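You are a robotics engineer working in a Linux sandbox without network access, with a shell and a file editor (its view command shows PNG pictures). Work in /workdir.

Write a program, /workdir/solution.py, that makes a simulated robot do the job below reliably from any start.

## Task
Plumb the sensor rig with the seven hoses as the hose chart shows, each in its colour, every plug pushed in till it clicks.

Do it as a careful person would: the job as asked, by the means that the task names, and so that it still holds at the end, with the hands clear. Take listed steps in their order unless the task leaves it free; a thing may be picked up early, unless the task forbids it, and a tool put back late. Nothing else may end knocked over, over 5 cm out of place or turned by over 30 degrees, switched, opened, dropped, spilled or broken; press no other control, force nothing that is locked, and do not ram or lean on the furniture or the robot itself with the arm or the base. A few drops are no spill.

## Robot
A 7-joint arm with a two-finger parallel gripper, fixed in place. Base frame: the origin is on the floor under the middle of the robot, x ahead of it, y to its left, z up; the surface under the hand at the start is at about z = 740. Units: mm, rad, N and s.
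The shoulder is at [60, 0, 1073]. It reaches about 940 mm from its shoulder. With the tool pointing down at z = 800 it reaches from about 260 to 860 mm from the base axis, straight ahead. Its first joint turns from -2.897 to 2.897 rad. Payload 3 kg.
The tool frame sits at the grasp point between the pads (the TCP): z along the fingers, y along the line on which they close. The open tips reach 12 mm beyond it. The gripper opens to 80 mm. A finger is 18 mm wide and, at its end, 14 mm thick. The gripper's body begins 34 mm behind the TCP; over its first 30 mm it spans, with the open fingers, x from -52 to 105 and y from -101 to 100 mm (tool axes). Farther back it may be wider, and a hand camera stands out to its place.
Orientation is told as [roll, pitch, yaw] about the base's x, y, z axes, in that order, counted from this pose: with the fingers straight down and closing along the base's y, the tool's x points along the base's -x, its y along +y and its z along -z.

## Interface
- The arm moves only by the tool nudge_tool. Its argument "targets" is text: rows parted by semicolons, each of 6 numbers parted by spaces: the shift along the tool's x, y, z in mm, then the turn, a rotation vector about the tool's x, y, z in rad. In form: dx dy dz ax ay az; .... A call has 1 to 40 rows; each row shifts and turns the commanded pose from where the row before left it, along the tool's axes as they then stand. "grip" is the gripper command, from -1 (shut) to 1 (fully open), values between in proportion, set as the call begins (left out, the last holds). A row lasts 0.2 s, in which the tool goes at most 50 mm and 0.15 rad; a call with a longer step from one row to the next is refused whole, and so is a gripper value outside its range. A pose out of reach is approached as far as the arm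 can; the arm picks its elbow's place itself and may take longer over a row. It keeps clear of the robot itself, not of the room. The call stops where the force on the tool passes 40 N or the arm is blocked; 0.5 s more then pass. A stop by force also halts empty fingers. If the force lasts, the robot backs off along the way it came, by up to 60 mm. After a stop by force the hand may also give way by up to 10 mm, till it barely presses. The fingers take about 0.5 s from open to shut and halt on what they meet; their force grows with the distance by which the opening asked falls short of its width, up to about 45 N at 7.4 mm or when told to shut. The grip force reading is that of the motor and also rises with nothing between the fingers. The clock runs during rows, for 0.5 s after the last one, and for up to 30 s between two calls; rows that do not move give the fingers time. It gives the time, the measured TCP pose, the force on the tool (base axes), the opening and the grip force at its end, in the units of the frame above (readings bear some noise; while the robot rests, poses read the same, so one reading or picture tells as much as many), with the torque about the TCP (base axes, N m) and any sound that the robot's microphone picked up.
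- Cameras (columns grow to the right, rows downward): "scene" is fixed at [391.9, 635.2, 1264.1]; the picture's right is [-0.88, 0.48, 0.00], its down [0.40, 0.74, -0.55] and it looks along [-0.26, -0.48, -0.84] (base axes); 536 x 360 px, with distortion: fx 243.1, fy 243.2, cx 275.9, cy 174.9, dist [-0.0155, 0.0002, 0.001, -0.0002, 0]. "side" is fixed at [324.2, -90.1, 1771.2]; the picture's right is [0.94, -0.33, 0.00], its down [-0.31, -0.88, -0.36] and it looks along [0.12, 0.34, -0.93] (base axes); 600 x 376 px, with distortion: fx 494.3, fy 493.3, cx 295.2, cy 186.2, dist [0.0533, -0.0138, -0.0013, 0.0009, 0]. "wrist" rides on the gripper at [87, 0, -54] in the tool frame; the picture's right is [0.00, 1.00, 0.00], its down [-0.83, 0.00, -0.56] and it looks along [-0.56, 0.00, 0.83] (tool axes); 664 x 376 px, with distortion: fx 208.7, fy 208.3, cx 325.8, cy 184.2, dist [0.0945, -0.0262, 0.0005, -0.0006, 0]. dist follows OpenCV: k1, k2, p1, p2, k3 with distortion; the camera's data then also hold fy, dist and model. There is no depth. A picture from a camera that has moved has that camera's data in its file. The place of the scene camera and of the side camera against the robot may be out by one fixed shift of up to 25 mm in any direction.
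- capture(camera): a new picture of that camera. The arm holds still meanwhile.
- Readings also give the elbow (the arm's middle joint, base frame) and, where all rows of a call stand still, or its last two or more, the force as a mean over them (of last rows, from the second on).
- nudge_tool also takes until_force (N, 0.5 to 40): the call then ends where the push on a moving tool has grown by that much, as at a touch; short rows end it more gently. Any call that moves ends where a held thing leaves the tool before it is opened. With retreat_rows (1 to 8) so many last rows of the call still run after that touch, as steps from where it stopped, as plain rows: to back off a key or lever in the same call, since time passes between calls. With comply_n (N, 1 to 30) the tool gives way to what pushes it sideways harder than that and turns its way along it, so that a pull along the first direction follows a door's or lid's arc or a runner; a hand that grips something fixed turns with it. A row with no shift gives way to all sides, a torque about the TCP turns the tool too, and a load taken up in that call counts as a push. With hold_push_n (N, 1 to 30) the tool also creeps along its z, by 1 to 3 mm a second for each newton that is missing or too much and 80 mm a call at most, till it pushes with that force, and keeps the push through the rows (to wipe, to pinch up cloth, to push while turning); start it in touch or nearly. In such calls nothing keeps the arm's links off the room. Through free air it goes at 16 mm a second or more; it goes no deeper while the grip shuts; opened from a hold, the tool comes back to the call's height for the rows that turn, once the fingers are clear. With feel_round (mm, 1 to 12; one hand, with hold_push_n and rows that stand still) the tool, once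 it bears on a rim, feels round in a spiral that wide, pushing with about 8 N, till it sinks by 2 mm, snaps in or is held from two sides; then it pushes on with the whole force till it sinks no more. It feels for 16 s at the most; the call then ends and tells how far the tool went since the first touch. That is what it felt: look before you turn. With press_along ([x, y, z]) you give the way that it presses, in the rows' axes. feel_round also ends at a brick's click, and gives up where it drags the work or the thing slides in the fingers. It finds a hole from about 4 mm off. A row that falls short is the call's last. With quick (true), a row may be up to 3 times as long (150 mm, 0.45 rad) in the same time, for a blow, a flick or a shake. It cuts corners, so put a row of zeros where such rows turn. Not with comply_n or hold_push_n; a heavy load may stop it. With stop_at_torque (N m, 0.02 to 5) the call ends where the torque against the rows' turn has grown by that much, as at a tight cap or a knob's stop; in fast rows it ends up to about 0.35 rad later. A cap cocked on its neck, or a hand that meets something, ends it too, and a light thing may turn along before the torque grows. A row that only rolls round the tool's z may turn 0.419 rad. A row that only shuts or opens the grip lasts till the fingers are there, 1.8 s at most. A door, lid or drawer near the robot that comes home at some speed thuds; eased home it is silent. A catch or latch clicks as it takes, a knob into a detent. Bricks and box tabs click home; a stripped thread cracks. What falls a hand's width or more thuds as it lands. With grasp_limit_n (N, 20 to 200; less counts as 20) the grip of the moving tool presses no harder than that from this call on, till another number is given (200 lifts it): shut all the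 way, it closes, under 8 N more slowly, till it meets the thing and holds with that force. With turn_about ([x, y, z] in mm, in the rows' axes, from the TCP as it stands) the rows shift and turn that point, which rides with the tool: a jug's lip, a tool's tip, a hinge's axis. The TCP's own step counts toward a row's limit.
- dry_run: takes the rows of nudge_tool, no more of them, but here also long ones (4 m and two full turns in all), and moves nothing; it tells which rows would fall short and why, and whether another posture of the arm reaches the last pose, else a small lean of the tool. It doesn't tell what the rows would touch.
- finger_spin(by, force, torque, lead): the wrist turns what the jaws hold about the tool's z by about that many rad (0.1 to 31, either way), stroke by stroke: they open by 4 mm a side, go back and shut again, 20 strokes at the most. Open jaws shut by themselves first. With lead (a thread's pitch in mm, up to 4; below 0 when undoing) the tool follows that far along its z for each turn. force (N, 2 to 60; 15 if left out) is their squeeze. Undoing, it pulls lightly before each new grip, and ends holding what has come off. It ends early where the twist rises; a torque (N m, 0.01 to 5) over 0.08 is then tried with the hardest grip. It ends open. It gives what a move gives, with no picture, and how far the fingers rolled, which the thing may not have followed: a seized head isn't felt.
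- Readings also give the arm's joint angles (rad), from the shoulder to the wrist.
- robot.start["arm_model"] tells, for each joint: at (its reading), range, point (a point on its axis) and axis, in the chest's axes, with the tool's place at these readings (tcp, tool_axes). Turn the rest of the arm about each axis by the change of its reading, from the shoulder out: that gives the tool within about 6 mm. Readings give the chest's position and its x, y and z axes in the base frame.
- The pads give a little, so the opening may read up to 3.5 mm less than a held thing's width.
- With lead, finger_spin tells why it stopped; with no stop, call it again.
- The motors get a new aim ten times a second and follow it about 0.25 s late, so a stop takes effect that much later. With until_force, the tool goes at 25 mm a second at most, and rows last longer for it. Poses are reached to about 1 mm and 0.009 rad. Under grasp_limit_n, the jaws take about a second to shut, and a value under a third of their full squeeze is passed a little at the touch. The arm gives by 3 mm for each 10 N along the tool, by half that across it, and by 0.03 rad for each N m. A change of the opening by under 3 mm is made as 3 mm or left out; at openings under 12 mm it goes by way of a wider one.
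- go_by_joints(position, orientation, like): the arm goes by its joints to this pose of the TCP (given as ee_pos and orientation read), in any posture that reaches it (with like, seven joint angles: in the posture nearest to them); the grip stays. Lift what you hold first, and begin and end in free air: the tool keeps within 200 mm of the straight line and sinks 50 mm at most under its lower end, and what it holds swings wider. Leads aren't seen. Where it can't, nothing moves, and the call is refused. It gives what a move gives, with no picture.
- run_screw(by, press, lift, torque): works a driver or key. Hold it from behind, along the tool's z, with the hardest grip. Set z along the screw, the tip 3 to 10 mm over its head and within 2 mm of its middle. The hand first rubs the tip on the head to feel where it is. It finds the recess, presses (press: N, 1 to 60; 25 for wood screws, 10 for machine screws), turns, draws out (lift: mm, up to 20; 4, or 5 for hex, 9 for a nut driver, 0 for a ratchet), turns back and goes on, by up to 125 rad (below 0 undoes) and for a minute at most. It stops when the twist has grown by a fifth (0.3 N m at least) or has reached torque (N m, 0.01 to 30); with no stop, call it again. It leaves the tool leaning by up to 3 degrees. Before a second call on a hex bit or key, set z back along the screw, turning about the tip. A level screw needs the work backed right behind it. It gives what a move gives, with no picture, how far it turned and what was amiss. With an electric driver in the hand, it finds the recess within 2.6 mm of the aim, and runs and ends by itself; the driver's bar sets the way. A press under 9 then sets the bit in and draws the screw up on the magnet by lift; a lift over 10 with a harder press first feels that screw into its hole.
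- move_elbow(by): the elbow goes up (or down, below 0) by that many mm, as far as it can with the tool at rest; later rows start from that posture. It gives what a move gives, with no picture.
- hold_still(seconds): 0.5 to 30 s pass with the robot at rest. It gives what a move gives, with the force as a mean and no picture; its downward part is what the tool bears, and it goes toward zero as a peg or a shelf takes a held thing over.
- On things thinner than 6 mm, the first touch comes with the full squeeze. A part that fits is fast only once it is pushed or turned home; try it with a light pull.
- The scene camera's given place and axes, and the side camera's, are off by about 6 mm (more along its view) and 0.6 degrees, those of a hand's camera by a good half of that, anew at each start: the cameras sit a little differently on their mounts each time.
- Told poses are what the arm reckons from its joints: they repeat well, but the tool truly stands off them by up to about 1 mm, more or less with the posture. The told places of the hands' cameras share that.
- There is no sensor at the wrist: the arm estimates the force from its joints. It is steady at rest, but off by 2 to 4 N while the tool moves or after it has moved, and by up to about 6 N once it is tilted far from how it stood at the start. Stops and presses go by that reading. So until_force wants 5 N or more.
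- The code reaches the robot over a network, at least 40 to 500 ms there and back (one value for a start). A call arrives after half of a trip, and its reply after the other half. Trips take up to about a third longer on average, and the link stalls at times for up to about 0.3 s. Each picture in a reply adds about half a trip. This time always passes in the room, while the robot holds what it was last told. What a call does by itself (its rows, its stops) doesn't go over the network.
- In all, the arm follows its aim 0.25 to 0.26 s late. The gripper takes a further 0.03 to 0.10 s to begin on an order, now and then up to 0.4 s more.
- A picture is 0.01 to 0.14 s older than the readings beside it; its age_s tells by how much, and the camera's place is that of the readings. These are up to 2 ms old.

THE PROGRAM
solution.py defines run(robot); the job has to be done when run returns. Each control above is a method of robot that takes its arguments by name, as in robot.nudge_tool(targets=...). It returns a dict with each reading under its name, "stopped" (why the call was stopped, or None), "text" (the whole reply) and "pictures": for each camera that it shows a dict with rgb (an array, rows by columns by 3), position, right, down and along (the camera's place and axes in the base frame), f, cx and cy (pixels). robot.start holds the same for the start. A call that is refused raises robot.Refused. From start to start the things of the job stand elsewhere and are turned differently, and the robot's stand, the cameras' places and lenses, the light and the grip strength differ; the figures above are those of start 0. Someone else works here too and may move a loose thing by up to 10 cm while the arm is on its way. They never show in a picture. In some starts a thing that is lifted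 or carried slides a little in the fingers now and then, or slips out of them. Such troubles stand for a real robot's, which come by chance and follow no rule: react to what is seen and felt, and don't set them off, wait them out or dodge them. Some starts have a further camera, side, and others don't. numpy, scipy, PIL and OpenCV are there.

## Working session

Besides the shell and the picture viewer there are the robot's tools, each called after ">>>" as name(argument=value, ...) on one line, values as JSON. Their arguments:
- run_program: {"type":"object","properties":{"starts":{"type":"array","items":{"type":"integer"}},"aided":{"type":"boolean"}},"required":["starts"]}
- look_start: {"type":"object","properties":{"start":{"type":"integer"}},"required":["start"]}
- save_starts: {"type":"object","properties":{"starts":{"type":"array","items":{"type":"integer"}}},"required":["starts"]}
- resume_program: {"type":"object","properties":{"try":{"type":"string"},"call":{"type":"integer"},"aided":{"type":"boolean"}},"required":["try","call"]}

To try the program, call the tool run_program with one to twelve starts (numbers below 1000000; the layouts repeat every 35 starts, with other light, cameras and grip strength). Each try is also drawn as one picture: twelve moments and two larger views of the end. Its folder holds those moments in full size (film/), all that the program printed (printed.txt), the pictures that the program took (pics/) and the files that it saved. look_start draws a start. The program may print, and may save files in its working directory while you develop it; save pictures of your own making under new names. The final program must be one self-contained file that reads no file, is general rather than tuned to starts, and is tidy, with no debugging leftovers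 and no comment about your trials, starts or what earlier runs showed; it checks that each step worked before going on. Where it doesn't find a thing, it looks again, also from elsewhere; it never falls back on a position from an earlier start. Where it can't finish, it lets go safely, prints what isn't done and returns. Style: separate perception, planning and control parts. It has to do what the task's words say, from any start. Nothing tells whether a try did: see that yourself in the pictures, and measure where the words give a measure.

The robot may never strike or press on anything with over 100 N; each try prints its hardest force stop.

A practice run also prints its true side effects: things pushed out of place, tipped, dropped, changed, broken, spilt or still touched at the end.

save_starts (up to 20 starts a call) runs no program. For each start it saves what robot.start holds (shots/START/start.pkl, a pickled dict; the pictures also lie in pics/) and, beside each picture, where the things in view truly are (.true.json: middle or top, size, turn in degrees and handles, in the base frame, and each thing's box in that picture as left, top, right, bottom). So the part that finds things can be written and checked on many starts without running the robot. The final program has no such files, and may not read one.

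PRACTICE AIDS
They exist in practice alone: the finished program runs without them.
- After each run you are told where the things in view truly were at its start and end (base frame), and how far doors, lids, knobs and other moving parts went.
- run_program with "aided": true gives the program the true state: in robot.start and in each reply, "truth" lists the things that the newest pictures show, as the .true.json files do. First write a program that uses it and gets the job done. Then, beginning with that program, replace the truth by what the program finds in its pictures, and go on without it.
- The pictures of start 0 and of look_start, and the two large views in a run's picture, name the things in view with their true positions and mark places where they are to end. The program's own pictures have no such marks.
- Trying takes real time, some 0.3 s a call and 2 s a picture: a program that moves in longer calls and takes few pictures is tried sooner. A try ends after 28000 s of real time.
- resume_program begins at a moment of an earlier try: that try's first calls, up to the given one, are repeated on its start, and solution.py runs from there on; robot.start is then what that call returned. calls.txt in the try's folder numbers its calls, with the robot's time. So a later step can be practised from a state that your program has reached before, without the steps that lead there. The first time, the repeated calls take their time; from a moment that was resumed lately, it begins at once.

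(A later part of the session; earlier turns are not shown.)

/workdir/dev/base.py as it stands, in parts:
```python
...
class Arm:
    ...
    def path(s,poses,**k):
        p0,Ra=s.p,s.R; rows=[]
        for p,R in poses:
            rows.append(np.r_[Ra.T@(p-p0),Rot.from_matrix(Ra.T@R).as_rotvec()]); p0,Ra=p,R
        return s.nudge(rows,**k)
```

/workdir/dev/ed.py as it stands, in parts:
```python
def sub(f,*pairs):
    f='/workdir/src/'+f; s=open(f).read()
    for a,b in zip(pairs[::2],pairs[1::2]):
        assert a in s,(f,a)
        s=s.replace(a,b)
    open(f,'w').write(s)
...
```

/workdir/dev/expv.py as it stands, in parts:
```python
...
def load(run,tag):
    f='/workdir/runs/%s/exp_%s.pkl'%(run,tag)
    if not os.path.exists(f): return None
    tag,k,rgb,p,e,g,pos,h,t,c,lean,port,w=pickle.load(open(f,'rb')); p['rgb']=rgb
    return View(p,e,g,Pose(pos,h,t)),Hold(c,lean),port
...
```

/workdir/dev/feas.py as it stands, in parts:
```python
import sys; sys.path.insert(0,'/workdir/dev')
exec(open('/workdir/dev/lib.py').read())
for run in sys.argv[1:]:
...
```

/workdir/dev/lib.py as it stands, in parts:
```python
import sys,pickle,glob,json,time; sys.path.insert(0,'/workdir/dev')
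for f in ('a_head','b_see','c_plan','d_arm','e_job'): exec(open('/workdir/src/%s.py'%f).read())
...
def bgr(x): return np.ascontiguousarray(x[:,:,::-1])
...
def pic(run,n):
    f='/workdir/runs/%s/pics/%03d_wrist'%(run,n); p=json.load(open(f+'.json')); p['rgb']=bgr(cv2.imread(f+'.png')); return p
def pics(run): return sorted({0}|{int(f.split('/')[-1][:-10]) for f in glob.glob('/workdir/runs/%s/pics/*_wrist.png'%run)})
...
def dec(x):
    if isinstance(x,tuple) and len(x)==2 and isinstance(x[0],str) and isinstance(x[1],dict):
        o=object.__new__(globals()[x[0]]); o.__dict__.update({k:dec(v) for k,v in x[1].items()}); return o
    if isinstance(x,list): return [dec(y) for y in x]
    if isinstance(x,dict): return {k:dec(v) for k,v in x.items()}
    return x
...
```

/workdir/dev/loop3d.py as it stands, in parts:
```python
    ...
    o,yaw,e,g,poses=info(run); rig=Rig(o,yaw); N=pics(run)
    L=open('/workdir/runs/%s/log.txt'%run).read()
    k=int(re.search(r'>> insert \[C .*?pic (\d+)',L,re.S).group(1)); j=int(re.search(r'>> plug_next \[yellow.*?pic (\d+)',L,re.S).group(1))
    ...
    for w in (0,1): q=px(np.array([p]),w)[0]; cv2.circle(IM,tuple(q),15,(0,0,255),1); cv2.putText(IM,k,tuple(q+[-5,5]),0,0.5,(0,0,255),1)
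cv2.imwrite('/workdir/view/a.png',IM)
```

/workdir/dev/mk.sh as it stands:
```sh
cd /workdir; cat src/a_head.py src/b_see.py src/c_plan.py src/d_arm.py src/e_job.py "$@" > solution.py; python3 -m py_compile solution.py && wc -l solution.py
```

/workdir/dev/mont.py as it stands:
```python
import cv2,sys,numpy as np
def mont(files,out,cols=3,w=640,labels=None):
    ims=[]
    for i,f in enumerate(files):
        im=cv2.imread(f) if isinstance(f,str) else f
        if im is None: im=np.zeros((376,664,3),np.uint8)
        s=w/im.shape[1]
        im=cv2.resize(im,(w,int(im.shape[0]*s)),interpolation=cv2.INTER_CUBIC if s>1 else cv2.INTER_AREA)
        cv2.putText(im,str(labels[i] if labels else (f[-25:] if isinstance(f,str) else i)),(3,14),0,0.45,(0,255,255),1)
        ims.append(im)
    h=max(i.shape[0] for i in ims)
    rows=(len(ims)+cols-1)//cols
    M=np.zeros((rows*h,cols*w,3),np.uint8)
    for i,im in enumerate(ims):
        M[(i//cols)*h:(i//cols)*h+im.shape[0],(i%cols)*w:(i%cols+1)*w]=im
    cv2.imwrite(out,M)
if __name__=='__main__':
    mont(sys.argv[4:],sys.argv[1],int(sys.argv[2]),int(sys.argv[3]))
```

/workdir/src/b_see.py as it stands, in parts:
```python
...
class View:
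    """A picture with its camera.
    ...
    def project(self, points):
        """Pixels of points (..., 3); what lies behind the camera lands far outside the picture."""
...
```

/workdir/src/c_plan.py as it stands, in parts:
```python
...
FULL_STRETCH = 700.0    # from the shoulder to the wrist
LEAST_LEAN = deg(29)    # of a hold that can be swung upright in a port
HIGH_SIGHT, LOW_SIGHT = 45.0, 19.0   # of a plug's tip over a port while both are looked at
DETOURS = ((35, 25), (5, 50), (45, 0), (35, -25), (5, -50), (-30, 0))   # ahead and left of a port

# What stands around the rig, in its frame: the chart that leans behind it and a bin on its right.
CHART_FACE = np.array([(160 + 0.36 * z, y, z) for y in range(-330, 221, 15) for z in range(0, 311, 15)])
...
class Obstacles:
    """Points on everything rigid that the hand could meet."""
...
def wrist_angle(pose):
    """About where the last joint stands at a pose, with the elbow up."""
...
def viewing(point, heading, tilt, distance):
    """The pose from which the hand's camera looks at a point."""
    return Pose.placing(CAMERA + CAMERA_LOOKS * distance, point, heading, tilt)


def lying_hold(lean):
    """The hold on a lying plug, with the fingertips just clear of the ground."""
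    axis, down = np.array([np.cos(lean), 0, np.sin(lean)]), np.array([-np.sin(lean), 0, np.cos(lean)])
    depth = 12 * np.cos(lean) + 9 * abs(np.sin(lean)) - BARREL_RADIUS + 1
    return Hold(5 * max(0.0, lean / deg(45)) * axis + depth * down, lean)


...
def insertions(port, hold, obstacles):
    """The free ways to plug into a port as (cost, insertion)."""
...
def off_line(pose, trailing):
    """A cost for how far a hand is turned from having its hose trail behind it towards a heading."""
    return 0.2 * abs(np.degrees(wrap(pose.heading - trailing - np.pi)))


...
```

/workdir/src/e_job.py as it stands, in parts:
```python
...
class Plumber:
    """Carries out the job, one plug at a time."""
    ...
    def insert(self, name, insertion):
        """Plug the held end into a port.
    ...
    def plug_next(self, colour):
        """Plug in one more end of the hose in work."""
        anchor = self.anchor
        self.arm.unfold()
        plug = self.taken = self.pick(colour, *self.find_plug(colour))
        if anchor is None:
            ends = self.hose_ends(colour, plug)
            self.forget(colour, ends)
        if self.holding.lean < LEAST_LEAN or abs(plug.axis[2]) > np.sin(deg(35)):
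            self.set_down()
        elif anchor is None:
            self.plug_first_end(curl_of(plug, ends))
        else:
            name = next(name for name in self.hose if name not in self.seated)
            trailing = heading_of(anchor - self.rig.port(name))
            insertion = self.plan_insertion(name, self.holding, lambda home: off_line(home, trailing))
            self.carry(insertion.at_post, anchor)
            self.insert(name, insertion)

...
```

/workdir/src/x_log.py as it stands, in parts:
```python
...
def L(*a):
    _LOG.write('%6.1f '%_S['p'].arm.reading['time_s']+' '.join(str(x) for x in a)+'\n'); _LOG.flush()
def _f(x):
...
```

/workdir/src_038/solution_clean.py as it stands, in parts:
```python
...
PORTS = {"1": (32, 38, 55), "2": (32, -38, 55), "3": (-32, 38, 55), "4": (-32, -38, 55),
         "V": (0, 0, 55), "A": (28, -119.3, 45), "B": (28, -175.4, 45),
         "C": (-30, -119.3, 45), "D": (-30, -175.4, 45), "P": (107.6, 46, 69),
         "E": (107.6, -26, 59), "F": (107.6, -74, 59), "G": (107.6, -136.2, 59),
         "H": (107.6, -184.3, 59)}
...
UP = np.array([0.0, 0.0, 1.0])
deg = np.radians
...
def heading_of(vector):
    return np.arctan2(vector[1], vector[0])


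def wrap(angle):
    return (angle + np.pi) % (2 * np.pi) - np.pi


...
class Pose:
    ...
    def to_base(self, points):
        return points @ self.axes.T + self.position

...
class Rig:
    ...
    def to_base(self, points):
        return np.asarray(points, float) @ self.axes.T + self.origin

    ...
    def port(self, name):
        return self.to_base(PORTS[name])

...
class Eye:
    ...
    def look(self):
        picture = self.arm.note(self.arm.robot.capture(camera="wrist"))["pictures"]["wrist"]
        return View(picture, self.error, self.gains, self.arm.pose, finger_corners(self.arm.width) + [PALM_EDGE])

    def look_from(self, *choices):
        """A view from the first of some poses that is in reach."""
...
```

View /workdir/view/end.png

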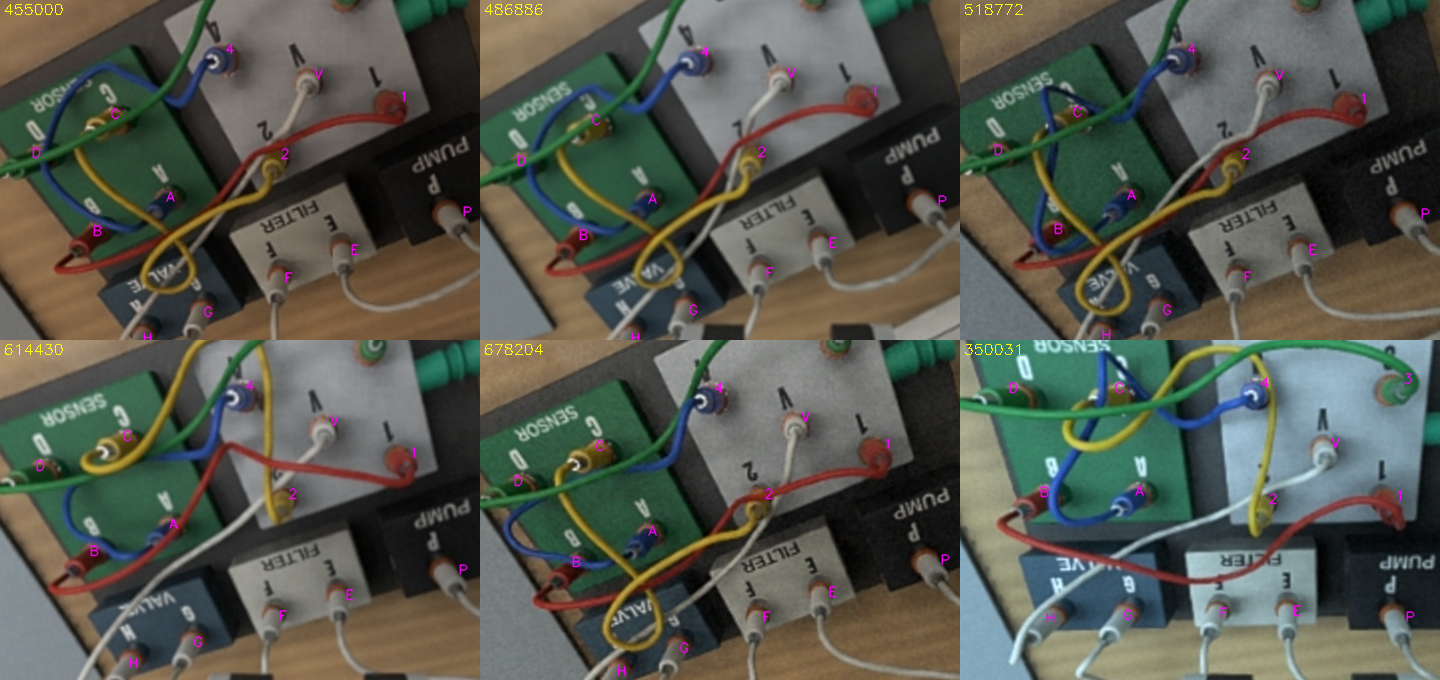

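```bash
cd /workdir && ls dev; cat dev/res*.py 2>/dev/null | head -30; grep -n "" runs/038_start678204/calls.txt | sed -n 303,310p | cut -c1-150
```

```text
base.py
camlib.py
crop.py
drift.py
drift2.py
drift3.py
e1.py
e2.py
e3.py
e4.py
e5.py
e6.py
e7.py
e8.py
ed.py
endview.py
expv.py
feas.py
findrig.py
fitrig.py
fitrig2.py
gapv.py
go_regrip.py
kin.py
lean.py
lg.sh
lib.py
loop3d.py
loopv.py
mk.sh
mont.py
pinch.py
portview.py
pushes.py
pv.py
reach.py
res.py
rig0.npz
rig1.npz
rigs.pkl
sightC.py
sightC2.py
sm.py
sm.sh
surround.py
t_det.py
t_plan.py
wire.py
wire2.py
worlds.pkl
import sys,base64
# res.py RUN CALL TAG [file with def go(p,args)] -> src/x_resume.py
run,call,tag=sys.argv[1:4]
blob=base64.b64encode(open('/workdir/runs/%s/state_%04d_%s.pkl'%(run,int(call),tag),'rb').read()).decode()
body=open(sys.argv[4]).read() if len(sys.argv)>4 else '''
def go(p,args):
    if %r=='insert':
        p.hose=[x for c,x in CHART if args[0] in x][0]
        try: p.insert(*args)
        except Trouble as t: p.let_go()
    p.locate_rig=p.survey=lambda:None
    p.work()
'''%tag
open('/workdir/src/x_resume.py','w').write('''
import base64
def _dec(x):
    if isinstance(x,tuple) and len(x)==2 and isinstance(x[0],str) and isinstance(x[1],dict):
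        o=object.__new__(globals()[x[0]]); o.__dict__.update({k:_dec(v) for k,v in x[1].items()}); return o
    if isinstance(x,list): return [_dec(y) for y in x]
    if isinstance(x,dict): return {k:_dec(v) for k,v in x.items()}
    return x
%s
def _run(robot):
    s=_dec(pickle.loads(base64.b64decode(%r))); _S['n']=%d; _S['k']=0
    p=Plumber(robot); p.__dict__.update(s['st']); p.eye.error,p.eye.gains,p.arm.aim=s['error'],s['gains'],s['aim']
    go(p,s['args'])
'''%(body,blob,int(call)))
303:303 549.1 s nudge_tool
304:304 550.2 s nudge_tool
305:305 550.5 s capture
306:306 552.0 s dry_run
307:307 560.6 s nudge_tool
308:308 561.7 s nudge_tool
309:309 567.4 s nudge_tool
310:310 567.5 s capture
```

```bash
cd /workdir && cat > dev/go_tw.tpl <<'EOF'
WANT=__WANT__
def hose_in_gap(view,colour,port,_f=hose_in_gap):
    _f(view,colour,port); return 0
def go(p,args):
    orig=p.plan_insertion
    p.plan_insertion=lambda name,hold,c: orig(name,hold,(lambda home: abs(np.degrees(wrap(home.heading-p.rig.yaw-deg(WANT[name]))))) if name in WANT else c)
    while not p.seated.issuperset('4A'): p.plug_next('blue')
    M=p.rig.to_base((0,-105,90))
    L('LOOP')
    for h,t in ((100,-30),(180,0),(180,-40),(265,-30)):
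        p.eye.look_from(*[viewing(M,p.rig.yaw+deg(h+o),deg(t),230) for o in (0,20,-20,45,-45)])
    if __GOON__:
        p.hose,p.tried,p.laid,p.set_downs='2C',[],None,[]
        p.plug_next('yellow')
        L('AFTER')
        for h,t in ((100,-30),(180,0),(265,-30)):
            p.eye.look_from(*[viewing(M,p.rig.yaw+deg(h+o),deg(t),230) for o in (0,20,-20,45,-45)])
EOF
cat > dev/tw.sh <<'EOF'
# tw.sh RUN CALL WANT GOON
cd /workdir; sed "s/__WANT__/$3/; s/__GOON__/$4/" dev/go_tw.tpl > /tmp/go.py; python3 dev/res.py $1 $2 plug_next /tmp/go.py; sh dev/mk.sh src/x_log.py src/x_resume.py
EOF
sh dev/tw.sh 038_start678204 286 "{'4':190}" 1
```

```text
1982 solution.py
```

>>> resume_program(try="038_start678204", call=286, aided=true)

```text
start 678204: the program ran to its end; ended at 524 s after 0 calls; force stops 0; side effects: none; picture: runs/043_start678204/film.png
truly, at the start (base frame, mm): red hose middle [248.0, 480.0, 751.0]; red hose plug middle [313.0, 412.0, 754.0], turned 55.0 degrees; red hose plug middle [335.0, 443.0, 754.0], turned -124.0 degrees; white hose middle [805.0, 115.0, 751.0]; white hose plug middle [726.0, 166.0, 754.0], turned -134.0 degrees; white hose plug middle [753.0, 193.0, 754.0], turned 45.0 degrees; white hose middle [741.0, 51.0, 751.0]; white hose plug middle [662.0, 102.0, 754.0], turned -134.0 degrees; white hose plug middle [689.0, 129.0, 754.0], turned 45.0 degrees; white hose middle [678.0, -13.0, 751.0]; white hose plug middle [599.0, 38.0, 754.0], turned -134.0 degrees; white hose plug middle [626.0, 65.0, 754.0], turned 45.0 degrees; yellow hose middle [207.0, 420.0, 751.0]; yellow hose plug middle [273.0, 353.0, 754.0], turned -123.0 degrees; yellow hose plug middle [294.0, 384.0, 754.0], turned -123.0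 degrees; green hose middle [330.0, 598.0, 751.0]
truly, at the end (base frame, mm): red hose middle [248.0, 480.0, 751.0]; red hose plug middle [313.0, 412.0, 754.0], turned 55.0 degrees; red hose plug middle [335.0, 443.0, 754.0], turned -124.0 degrees; white hose middle [665.0, 313.0, 850.0]; white hose plug middle [641.0, 281.0, 809.0], turned -174.0 degrees; white hose plug middle [594.0, 322.0, 809.0], turned 134.0 degrees; white hose middle [578.0, 275.0, 844.0]; white hose plug middle [677.0, 250.0, 810.0], turned 111.0 degrees; white hose plug middle [468.0, 289.0, 805.0], turned 138.0 degrees; white hose middle [678.0, -13.0, 751.0]; white hose plug middle [599.0, 38.0, 755.0], turned -138.0 degrees; white hose plug middle [626.0, 65.0, 755.0], turned 47.0 degrees; yellow hose middle [207.0, 420.0, 751.0]; yellow hose plug middle [273.0, 353.0, 754.0], turned -123.0 degrees; yellow hose plug middle [294.0, 384.0, 754.0], turned -123.0 degrees; green hose middle [330.0, 598.0, 751.0]
^^^^^^^^^^^^^^^^^^^^^^^^^^^^^^^^^^^^^
AttributeError: Can't get local object 'go.<locals>.<lambda>'

seated AFGHV
```

```bash
cd /workdir && python3 - <<'EOF'
s=open('dev/go_tw.tpl').read()
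s=s.replace("orig=p.plan_insertion","orig=Plumber.plan_insertion").replace("p.plan_insertion=lambda name,hold,c: orig(name,","Plumber.plan_insertion=lambda s,name,hold,c: orig(s,name,")
open('dev/go_tw.tpl','w').write(s)
EOF
sh dev/tw.sh 038_start678204 286 "{'4':190}" 1
```

```text
1982 solution.py
```

>>> resume_program(try="038_start678204", call=286, aided=true)

```text
start 678204: the program ran to its end; ended at 735 s after 127 calls; force stops 0; side effects: none; picture: runs/044_start678204/film.png
truly, at the start (base frame, mm): red hose middle [248.0, 480.0, 751.0]; red hose plug middle [313.0, 412.0, 754.0], turned 55.0 degrees; red hose plug middle [335.0, 443.0, 754.0], turned -124.0 degrees; white hose middle [805.0, 115.0, 751.0]; white hose plug middle [726.0, 166.0, 754.0], turned -134.0 degrees; white hose plug middle [753.0, 193.0, 754.0], turned 45.0 degrees; white hose middle [741.0, 51.0, 751.0]; white hose plug middle [662.0, 102.0, 754.0], turned -134.0 degrees; white hose plug middle [689.0, 129.0, 754.0], turned 45.0 degrees; white hose middle [678.0, -13.0, 751.0]; white hose plug middle [599.0, 38.0, 754.0], turned -134.0 degrees; white hose plug middle [626.0, 65.0, 754.0], turned 45.0 degrees; yellow hose middle [207.0, 420.0, 751.0]; yellow hose plug middle [273.0, 353.0, 754.0], turned -123.0 degrees; yellow hose plug middle [294.0, 384.0, 754.0], turned -123.0 degrees; green hose middle [330.0, 598.0, 751.0]
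truly, at the end (base frame, mm): red hose middle [248.0, 480.0, 751.0]; red hose plug middle [313.0, 412.0, 754.0], turned 55.0 degrees; red hose plug middle [335.0, 443.0, 754.0], turned -124.0 degrees; white hose middle [665.0, 313.0, 850.0]; white hose plug middle [641.0, 281.0, 809.0], turned -173.0 degrees; white hose plug middle [594.0, 322.0, 809.0], turned 133.0 degrees; white hose middle [579.0, 276.0, 843.0]; white hose plug middle [677.0, 250.0, 810.0], turned 110.0 degrees; white hose plug middle [469.0, 289.0, 805.0], turned 138.0 degrees; white hose middle [678.0, -13.0, 751.0]; white hose plug middle [599.0, 38.0, 755.0], turned -136.0 degrees; white hose plug middle [626.0, 65.0, 755.0], turned 121.0 degrees; yellow hose middle [642.0, 181.0, 798.0]; yellow hose plug middle [539.0, 189.0, 796.0], turned -17.0 degrees; yellow hose plug middle [738.0, 86.0, 756.0], turned -152.0 degrees; green hose middle [330.0, 598.0, 751.0]
seated 4ACFGHV
```

```bash
cd /workdir; cat > dev/twv.py <<'EOF'
import sys,os,re; sys.path.insert(0,'/workdir/dev')
exec(open('/workdir/dev/lib.py').read())
rows=[]
for run in sys.argv[1:]:
    run=[r for r in os.listdir('/workdir/runs') if r.startswith(run)][0]
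    s=dec(pickle.load(open(sorted(glob.glob('/workdir/runs/%s/state_*.pkl'%run))[-1],'rb'))); rig=s['st']['rig']; e,g=s['error'],s['gains']
    L=open('/workdir/runs/%s/log.txt'%run).read(); N=pics(run); row=[]
    def crop(k,P,size):
        v=View(pic(run,N[k]),e,g); c=v.project(P[None])[0]; S=np.linalg.norm(v.position-P)/size
        im=cv2.warpAffine(bgr(v.rgb),np.array([[S,0,125-c[0]*S],[0,S,110-c[1]*S]]),(250,220),flags=cv2.INTER_CUBIC)
        return (255*(im/255.)**0.75).astype(np.uint8)
    k=int(re.search(r'LOOP.*?pic (\d+)',L,re.S).group(1)); row=[crop(k+i,rig.to_base((0,-105,90)),200) for i in (0,1,2)]
    m=re.search(r'gap \w+ \S+ pic (\d+)',L[L.index('LOOP'):])
    if m:
        k=int(m.group(1)); row+=[crop(k-1,rig.port('C')+UP*25,75),crop(k,rig.port('C')+UP*12,55)]
    m=re.search(r'AFTER.*?pic (\d+)',L,re.S)
    if m: row.append(crop(int(m.group(1))+2,rig.port('C')+UP*12,90))
    row+=[row[0]*0]*(6-len(row)); r=np.hstack(row)
    cv2.putText(r,run+' '+' '.join('%s:%s'%x for x in re.findall(r'>> insert \[(\w) Ins\(Pose\(\[[^]]*\] h(\d+)',L)),(2,11),0,0.4,(0,255,255),1); rows.append(r)
cv2.imwrite('/workdir/view/a.png',np.vstack(rows))
EOF
python3 dev/twv.py 044; grep -vE 'pic [0-9]+$' runs/044*/log.txt | cut -c1-160
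```

```text
 524.4 >> plug_next [blue] call 286 q [ 0.9  0.1 -0.5  2.4 -0.3  0.4  0.7] skew 0.42
 528.7 unfold q [ 0.9  0.1 -0.5  2.4 -0.3  0.4  0.7] skew 0.42 > q [ 0.4 -0.5  0.   2.5 -0.   1.1 -0.7] skew 0.00 
 534.2 loose_plugs  -> [Plug([  85 -363   14] h293 r-0)]
 551.9 held slide -0.7 y 0.9 score 0.52 pic 5 
 551.9 pick  -> Plug([  84 -363   14] h292 r0)
 551.9 >> carry [Pose([-16 -35  78] h191 t20) [575.6 231.5 784.6]] call 306 q [ 0.3  1.  -0.2  1.5 -1.6  0.2 -1. ] skew 0.04
 567.2 >> insert [4 Ins(Pose([-16 -35  78] h191 t20))] call 309 q [ 0.5 -0.1  0.1  2.6  0.4  0.5 -0.9] skew 0.01
 579.9    turn_upright None  Hold([-6.1  0.3 11. ] 72) ball [-9.5  0.5  6.1] F [ 1.2 -0.2 -1.6] 
 588.7    find_hole None 0.6 1.3  ball [-0.4 -0.3  0.7] F [ 1.2 -0.3  1.6] 
 596.5    push True   ball [-0.1 -0.5 -7.1] F [-1.1  1.8 -0.4] 10@26 16@25 20@24 19@22 21@21 -0@21
 596.5 seat  -> None
 604.6 LOOP
 617.0 >> plug_next [yellow] call 345 q [ 0.2  0.1  0.4  2.3 -0.8  0.8 -1.2] skew 0.47
 620.7 unfold q [ 0.2  0.1  0.4  2.3 -0.8  0.8 -1.2] skew 0.47 > q [ 0.5 -0.5  0.   2.5  0.   1.1 -0.7] skew 0.03 
 627.3 loose_plugs  -> [Plug([-43 194  14] h276 r-0) Plug([-81 189  14] h277 r-0)]
 636.5    elbow q [ 0.7  0.1  0.7  2.8 -1.   1.  -0.3] skew 0.82 > q [ 0.7  0.1  0.7  2.8 -1.   1.  -0.3] skew 0.82 
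 646.4 held slide -1.1 y 1.0 score 0.58 pic 17 hand [-1.8 -0.9 10.7] lean 45
 646.4 pick  -> Plug([-81 190  15] h277 r0)
 646.4 >> lay_out [Ins(Pose([ -21 -133   68] h121 t20)) Plug([  23 -333   14] h284 r0)] call 366 q [ 0.7  0.5  0.5  2.4 -1.2  1.1 -0.2] skew 0.64
 677.5 >> insert [C Ins(Pose([ -21 -133   68] h121 t20))] call 371 q [ 0.5  0.1 -0.1  2.5 -0.6  0.3  1. ] skew 0.03
 689.2    turn_upright None  Hold([-6.3 -0.6 10.6] 72) ball [-9.4 -1.9  5.7] true [-10.3  -2.1  24.4] hand [-7.6 -0.4 11.8] tilt 3 F [0.8 1.1 0.1] 
 698.0    find_hole None 1.0 1.3  ball [-0.6 -0.8  0.3] true [-0.2 -1.4 18.4] hand [-6.3 -0.1 12. ] tilt 0 F [0.9 1.8 2.8] 
 707.5    push False   ball [ 0.1 -0.6 -6. ] true [-1.2 -1.6 12.4] hand [-7.1  0.3 11.9] tilt 1 F [-2.9 -3.2 -0.2] 12@26 16@25 20@24 22@23 21@23 22@21 -0@21
 711.1    regrip None   ball [ 0.7 -1.9 -4.9] true [-1.2 -1.6 12.4] hand [-3.1 -0.4 14.2] tilt 1 F [1.1 0.1 0.3] 
 716.4    push True   ball [-0.3 -1.5 -7.7] true [-1.2 -1.6 11.4] hand [-2.9  0.  12.1] tilt 3 F [-0.5 -0.5  3.7] 15@25 19@24 20@22 4@22
 716.4 seat  -> None
 725.4 AFTER
```

View /workdir/view/a.png

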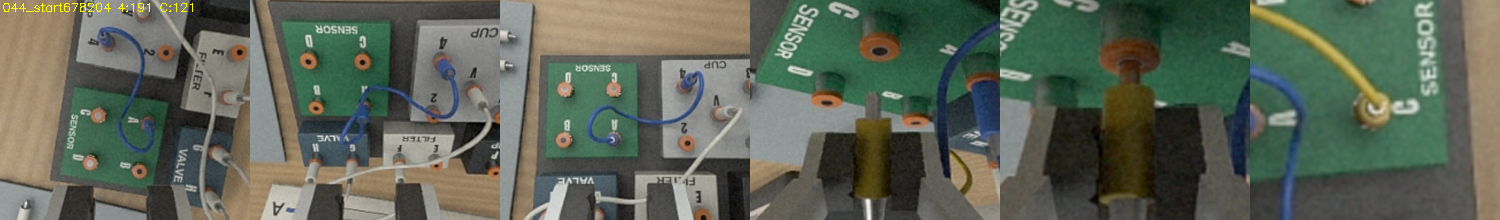

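```bash
cd /workdir && mkdir -p src_042 && cp src/*.py src_042/ && cp src_038/[a-e]_*.py src_038/x_log.py src/ && cat dev/ed.py && grep -n "def insert" -A32 src/e_job.py && grep -n "def seat" -A14 src/e_job.py
```

```text
def sub(f,*pairs):
    f='/workdir/src/'+f; s=open(f).read()
    for a,b in zip(pairs[::2],pairs[1::2]):
        assert a in s,(f,a)
        s=s.replace(a,b)
    open(f,'w').write(s)
def cut(f,start,end,new):
    f='/workdir/src/'+f; s=open(f).read(); a=s.index(start); b=s.index(end,a) if end else len(s)
    open(f,'w').write(s[:a]+new+s[b:])
497:    def insert(self, name, insertion):
498-        """Plug the held end into a port.
499-
500-        Rising for a second go sheds any hose that was in the way; a third go comes from another side.
501-        """
502-        arm = self.arm
503-        for goes_left in (2, 1, 0):
504-            self.check_hold()
505-            arm.raise_elbow()
506-            if self.track_rig([self.eye.look()], 6) or not goes_left:
507-                insertion = self.replan_insertion(name, insertion, other_side=not goes_left)
508-                arm.move(over_the_hoses(insertion.at_post, self.holding, self.anchor), speed=60)
509-            try:
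510-                self.seat(name, (insertion.home.heading, insertion.home.tilt))
511-                break
512-            except Trouble:
513-                if not goes_left or not self.holding.sound or arm.width < 9:
514-                    raise
515-                self.tow(over_the_hoses(arm.pose, self.holding, self.anchor))
516-        self.seated.add(name)
517-        self.holding = None
518-        arm.grip(22)
519-        arm.withdraw()
520-
521-    def unplug(self, name):
522-        """Take hold of a seated plug and pull it out."""
523-        arm, port = self.arm, self.rig.port(name)
524-        trailing = heading_of(self.expected.get(self.hose, port) - port)
525-        self.seated.discard(name)
526-        try:
527-            pose = self.plan_insertion(name, firm_hold(deg(20)), lambda home: off_line(home, trailing)).firm
528-        finally:
529-            self.seated.add(name)
486:    def seat(self, name, facing):
487-        """Bring the held plug from high over a port home into it."""
488-        try:
489-            port = self.sight(name, facing)
490-            self.turn_upright(port, facing)
491-            self.find_hole(port, facing)
492-            self.push_home(name, port, facing)
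493-        except Trouble:
494-            self.arm.shift(*[UP * 3] * 6, until_force=12)
495-            raise
496-
497-    def insert(self, name, insertion):
498-        """Plug the held end into a port.
499-
500-        Rising for a second go sheds any hose that was in the way; a third go comes from another side.
```

```bash
cd /workdir && python3 - <<'EOF'
import sys; sys.path.insert(0,'dev')
from ed import *
sub('c_plan.py','''LEAST_LEAN = deg(29)    # of a hold that can be swung upright in a port
''','''LEAST_LEAN = deg(29)    # of a hold that can be swung upright in a port
# The slack of this hose would lie in a loop over the empty port C, where the next plug could pinch it.
# A twist of its second end winds it into an S between its own ports.
TWISTS = {"4A": deg(62)}
''')
sub('e_job.py','''trailing = heading_of(anchor - self.rig.port(name))
''','''trailing = heading_of(anchor - self.rig.port(name)) + TWISTS.get(self.hose, 0.0)
''')
open('src/x_gap.py','w').write('''
_fhole=Plumber.find_hole
def _fh2(s,port,facing):
    _fhole(s,port,facing); name=min(PORTS,key=lambda n:np.linalg.norm(s.rig.port(n)-port))
    if name in 'C2BD': s.eye.look(); L('   gap',name,'pic',_S['k'])
Plumber.find_hole=_fh2
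''')
EOF
cat > dev/feas2.py <<'EOF'
import sys,os; sys.path.insert(0,'/workdir/dev')
exec(open('/workdir/dev/lib.py').read())
for run in sorted(r for r in os.listdir('/workdir/runs') if r[:3] in ('037','038')):
    f=sorted(glob.glob('/workdir/runs/%s/state_*_insert.pkl'%run))[4]; s=dec(pickle.load(open(f,'rb')))['st']; rig=s['rig']
    ob=Obstacles(rig,set('FGHVA'),[],s['mats']); tr=heading_of(rig.port('A')-rig.port('4'))+TWISTS['4A']
    c,i=min(((c+off_line(i.home,tr),i) for c,i in insertions(rig.port('4'),lying_hold(deg(45)),ob)),key=lambda o:o[0])
    print(run[9:],'%.0f/%.0f:%.0f w%.0f'%(np.degrees(i.home.heading-rig.yaw)%360,np.degrees(i.home.tilt),c,np.degrees(wrist_angle(i.home))),end='; ')
EOF
python3 dev/feas2.py; sh dev/mk.sh src/x_log.py src/x_gap.py
```

```text
105014 186/20:2 w-32; 140015 192/20:2 w-23; 175016 190/20:2 w-48; 210018 191/20:2 w-74; 245020 188/20:1 w-85; 280021 189/20:1 w-94; 315028 190/20:1 w-68; 350031 186/20:2 w-3; 35007 189/20:1 w-82; 385022 188/20:1 w-75; 420034 192/20:2 w-96; 70008 192/20:2 w-62; 455000 185/20:2 w-77; 486886 193/20:2 w-103; 518772 185/20:2 w-80; 550658 193/20:2 w-67; 582544 185/20:2 w-94; 614430 190/20:1 w-96; 646316 184/20:2 w-80; 678204 191/20:2 w-76; 710090 188/20:1 w-80; 741976 188/20:1 w-71; 773862 190/20:2 w-83; 805748 183/20:2 w-72; 1913 solution.py
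```

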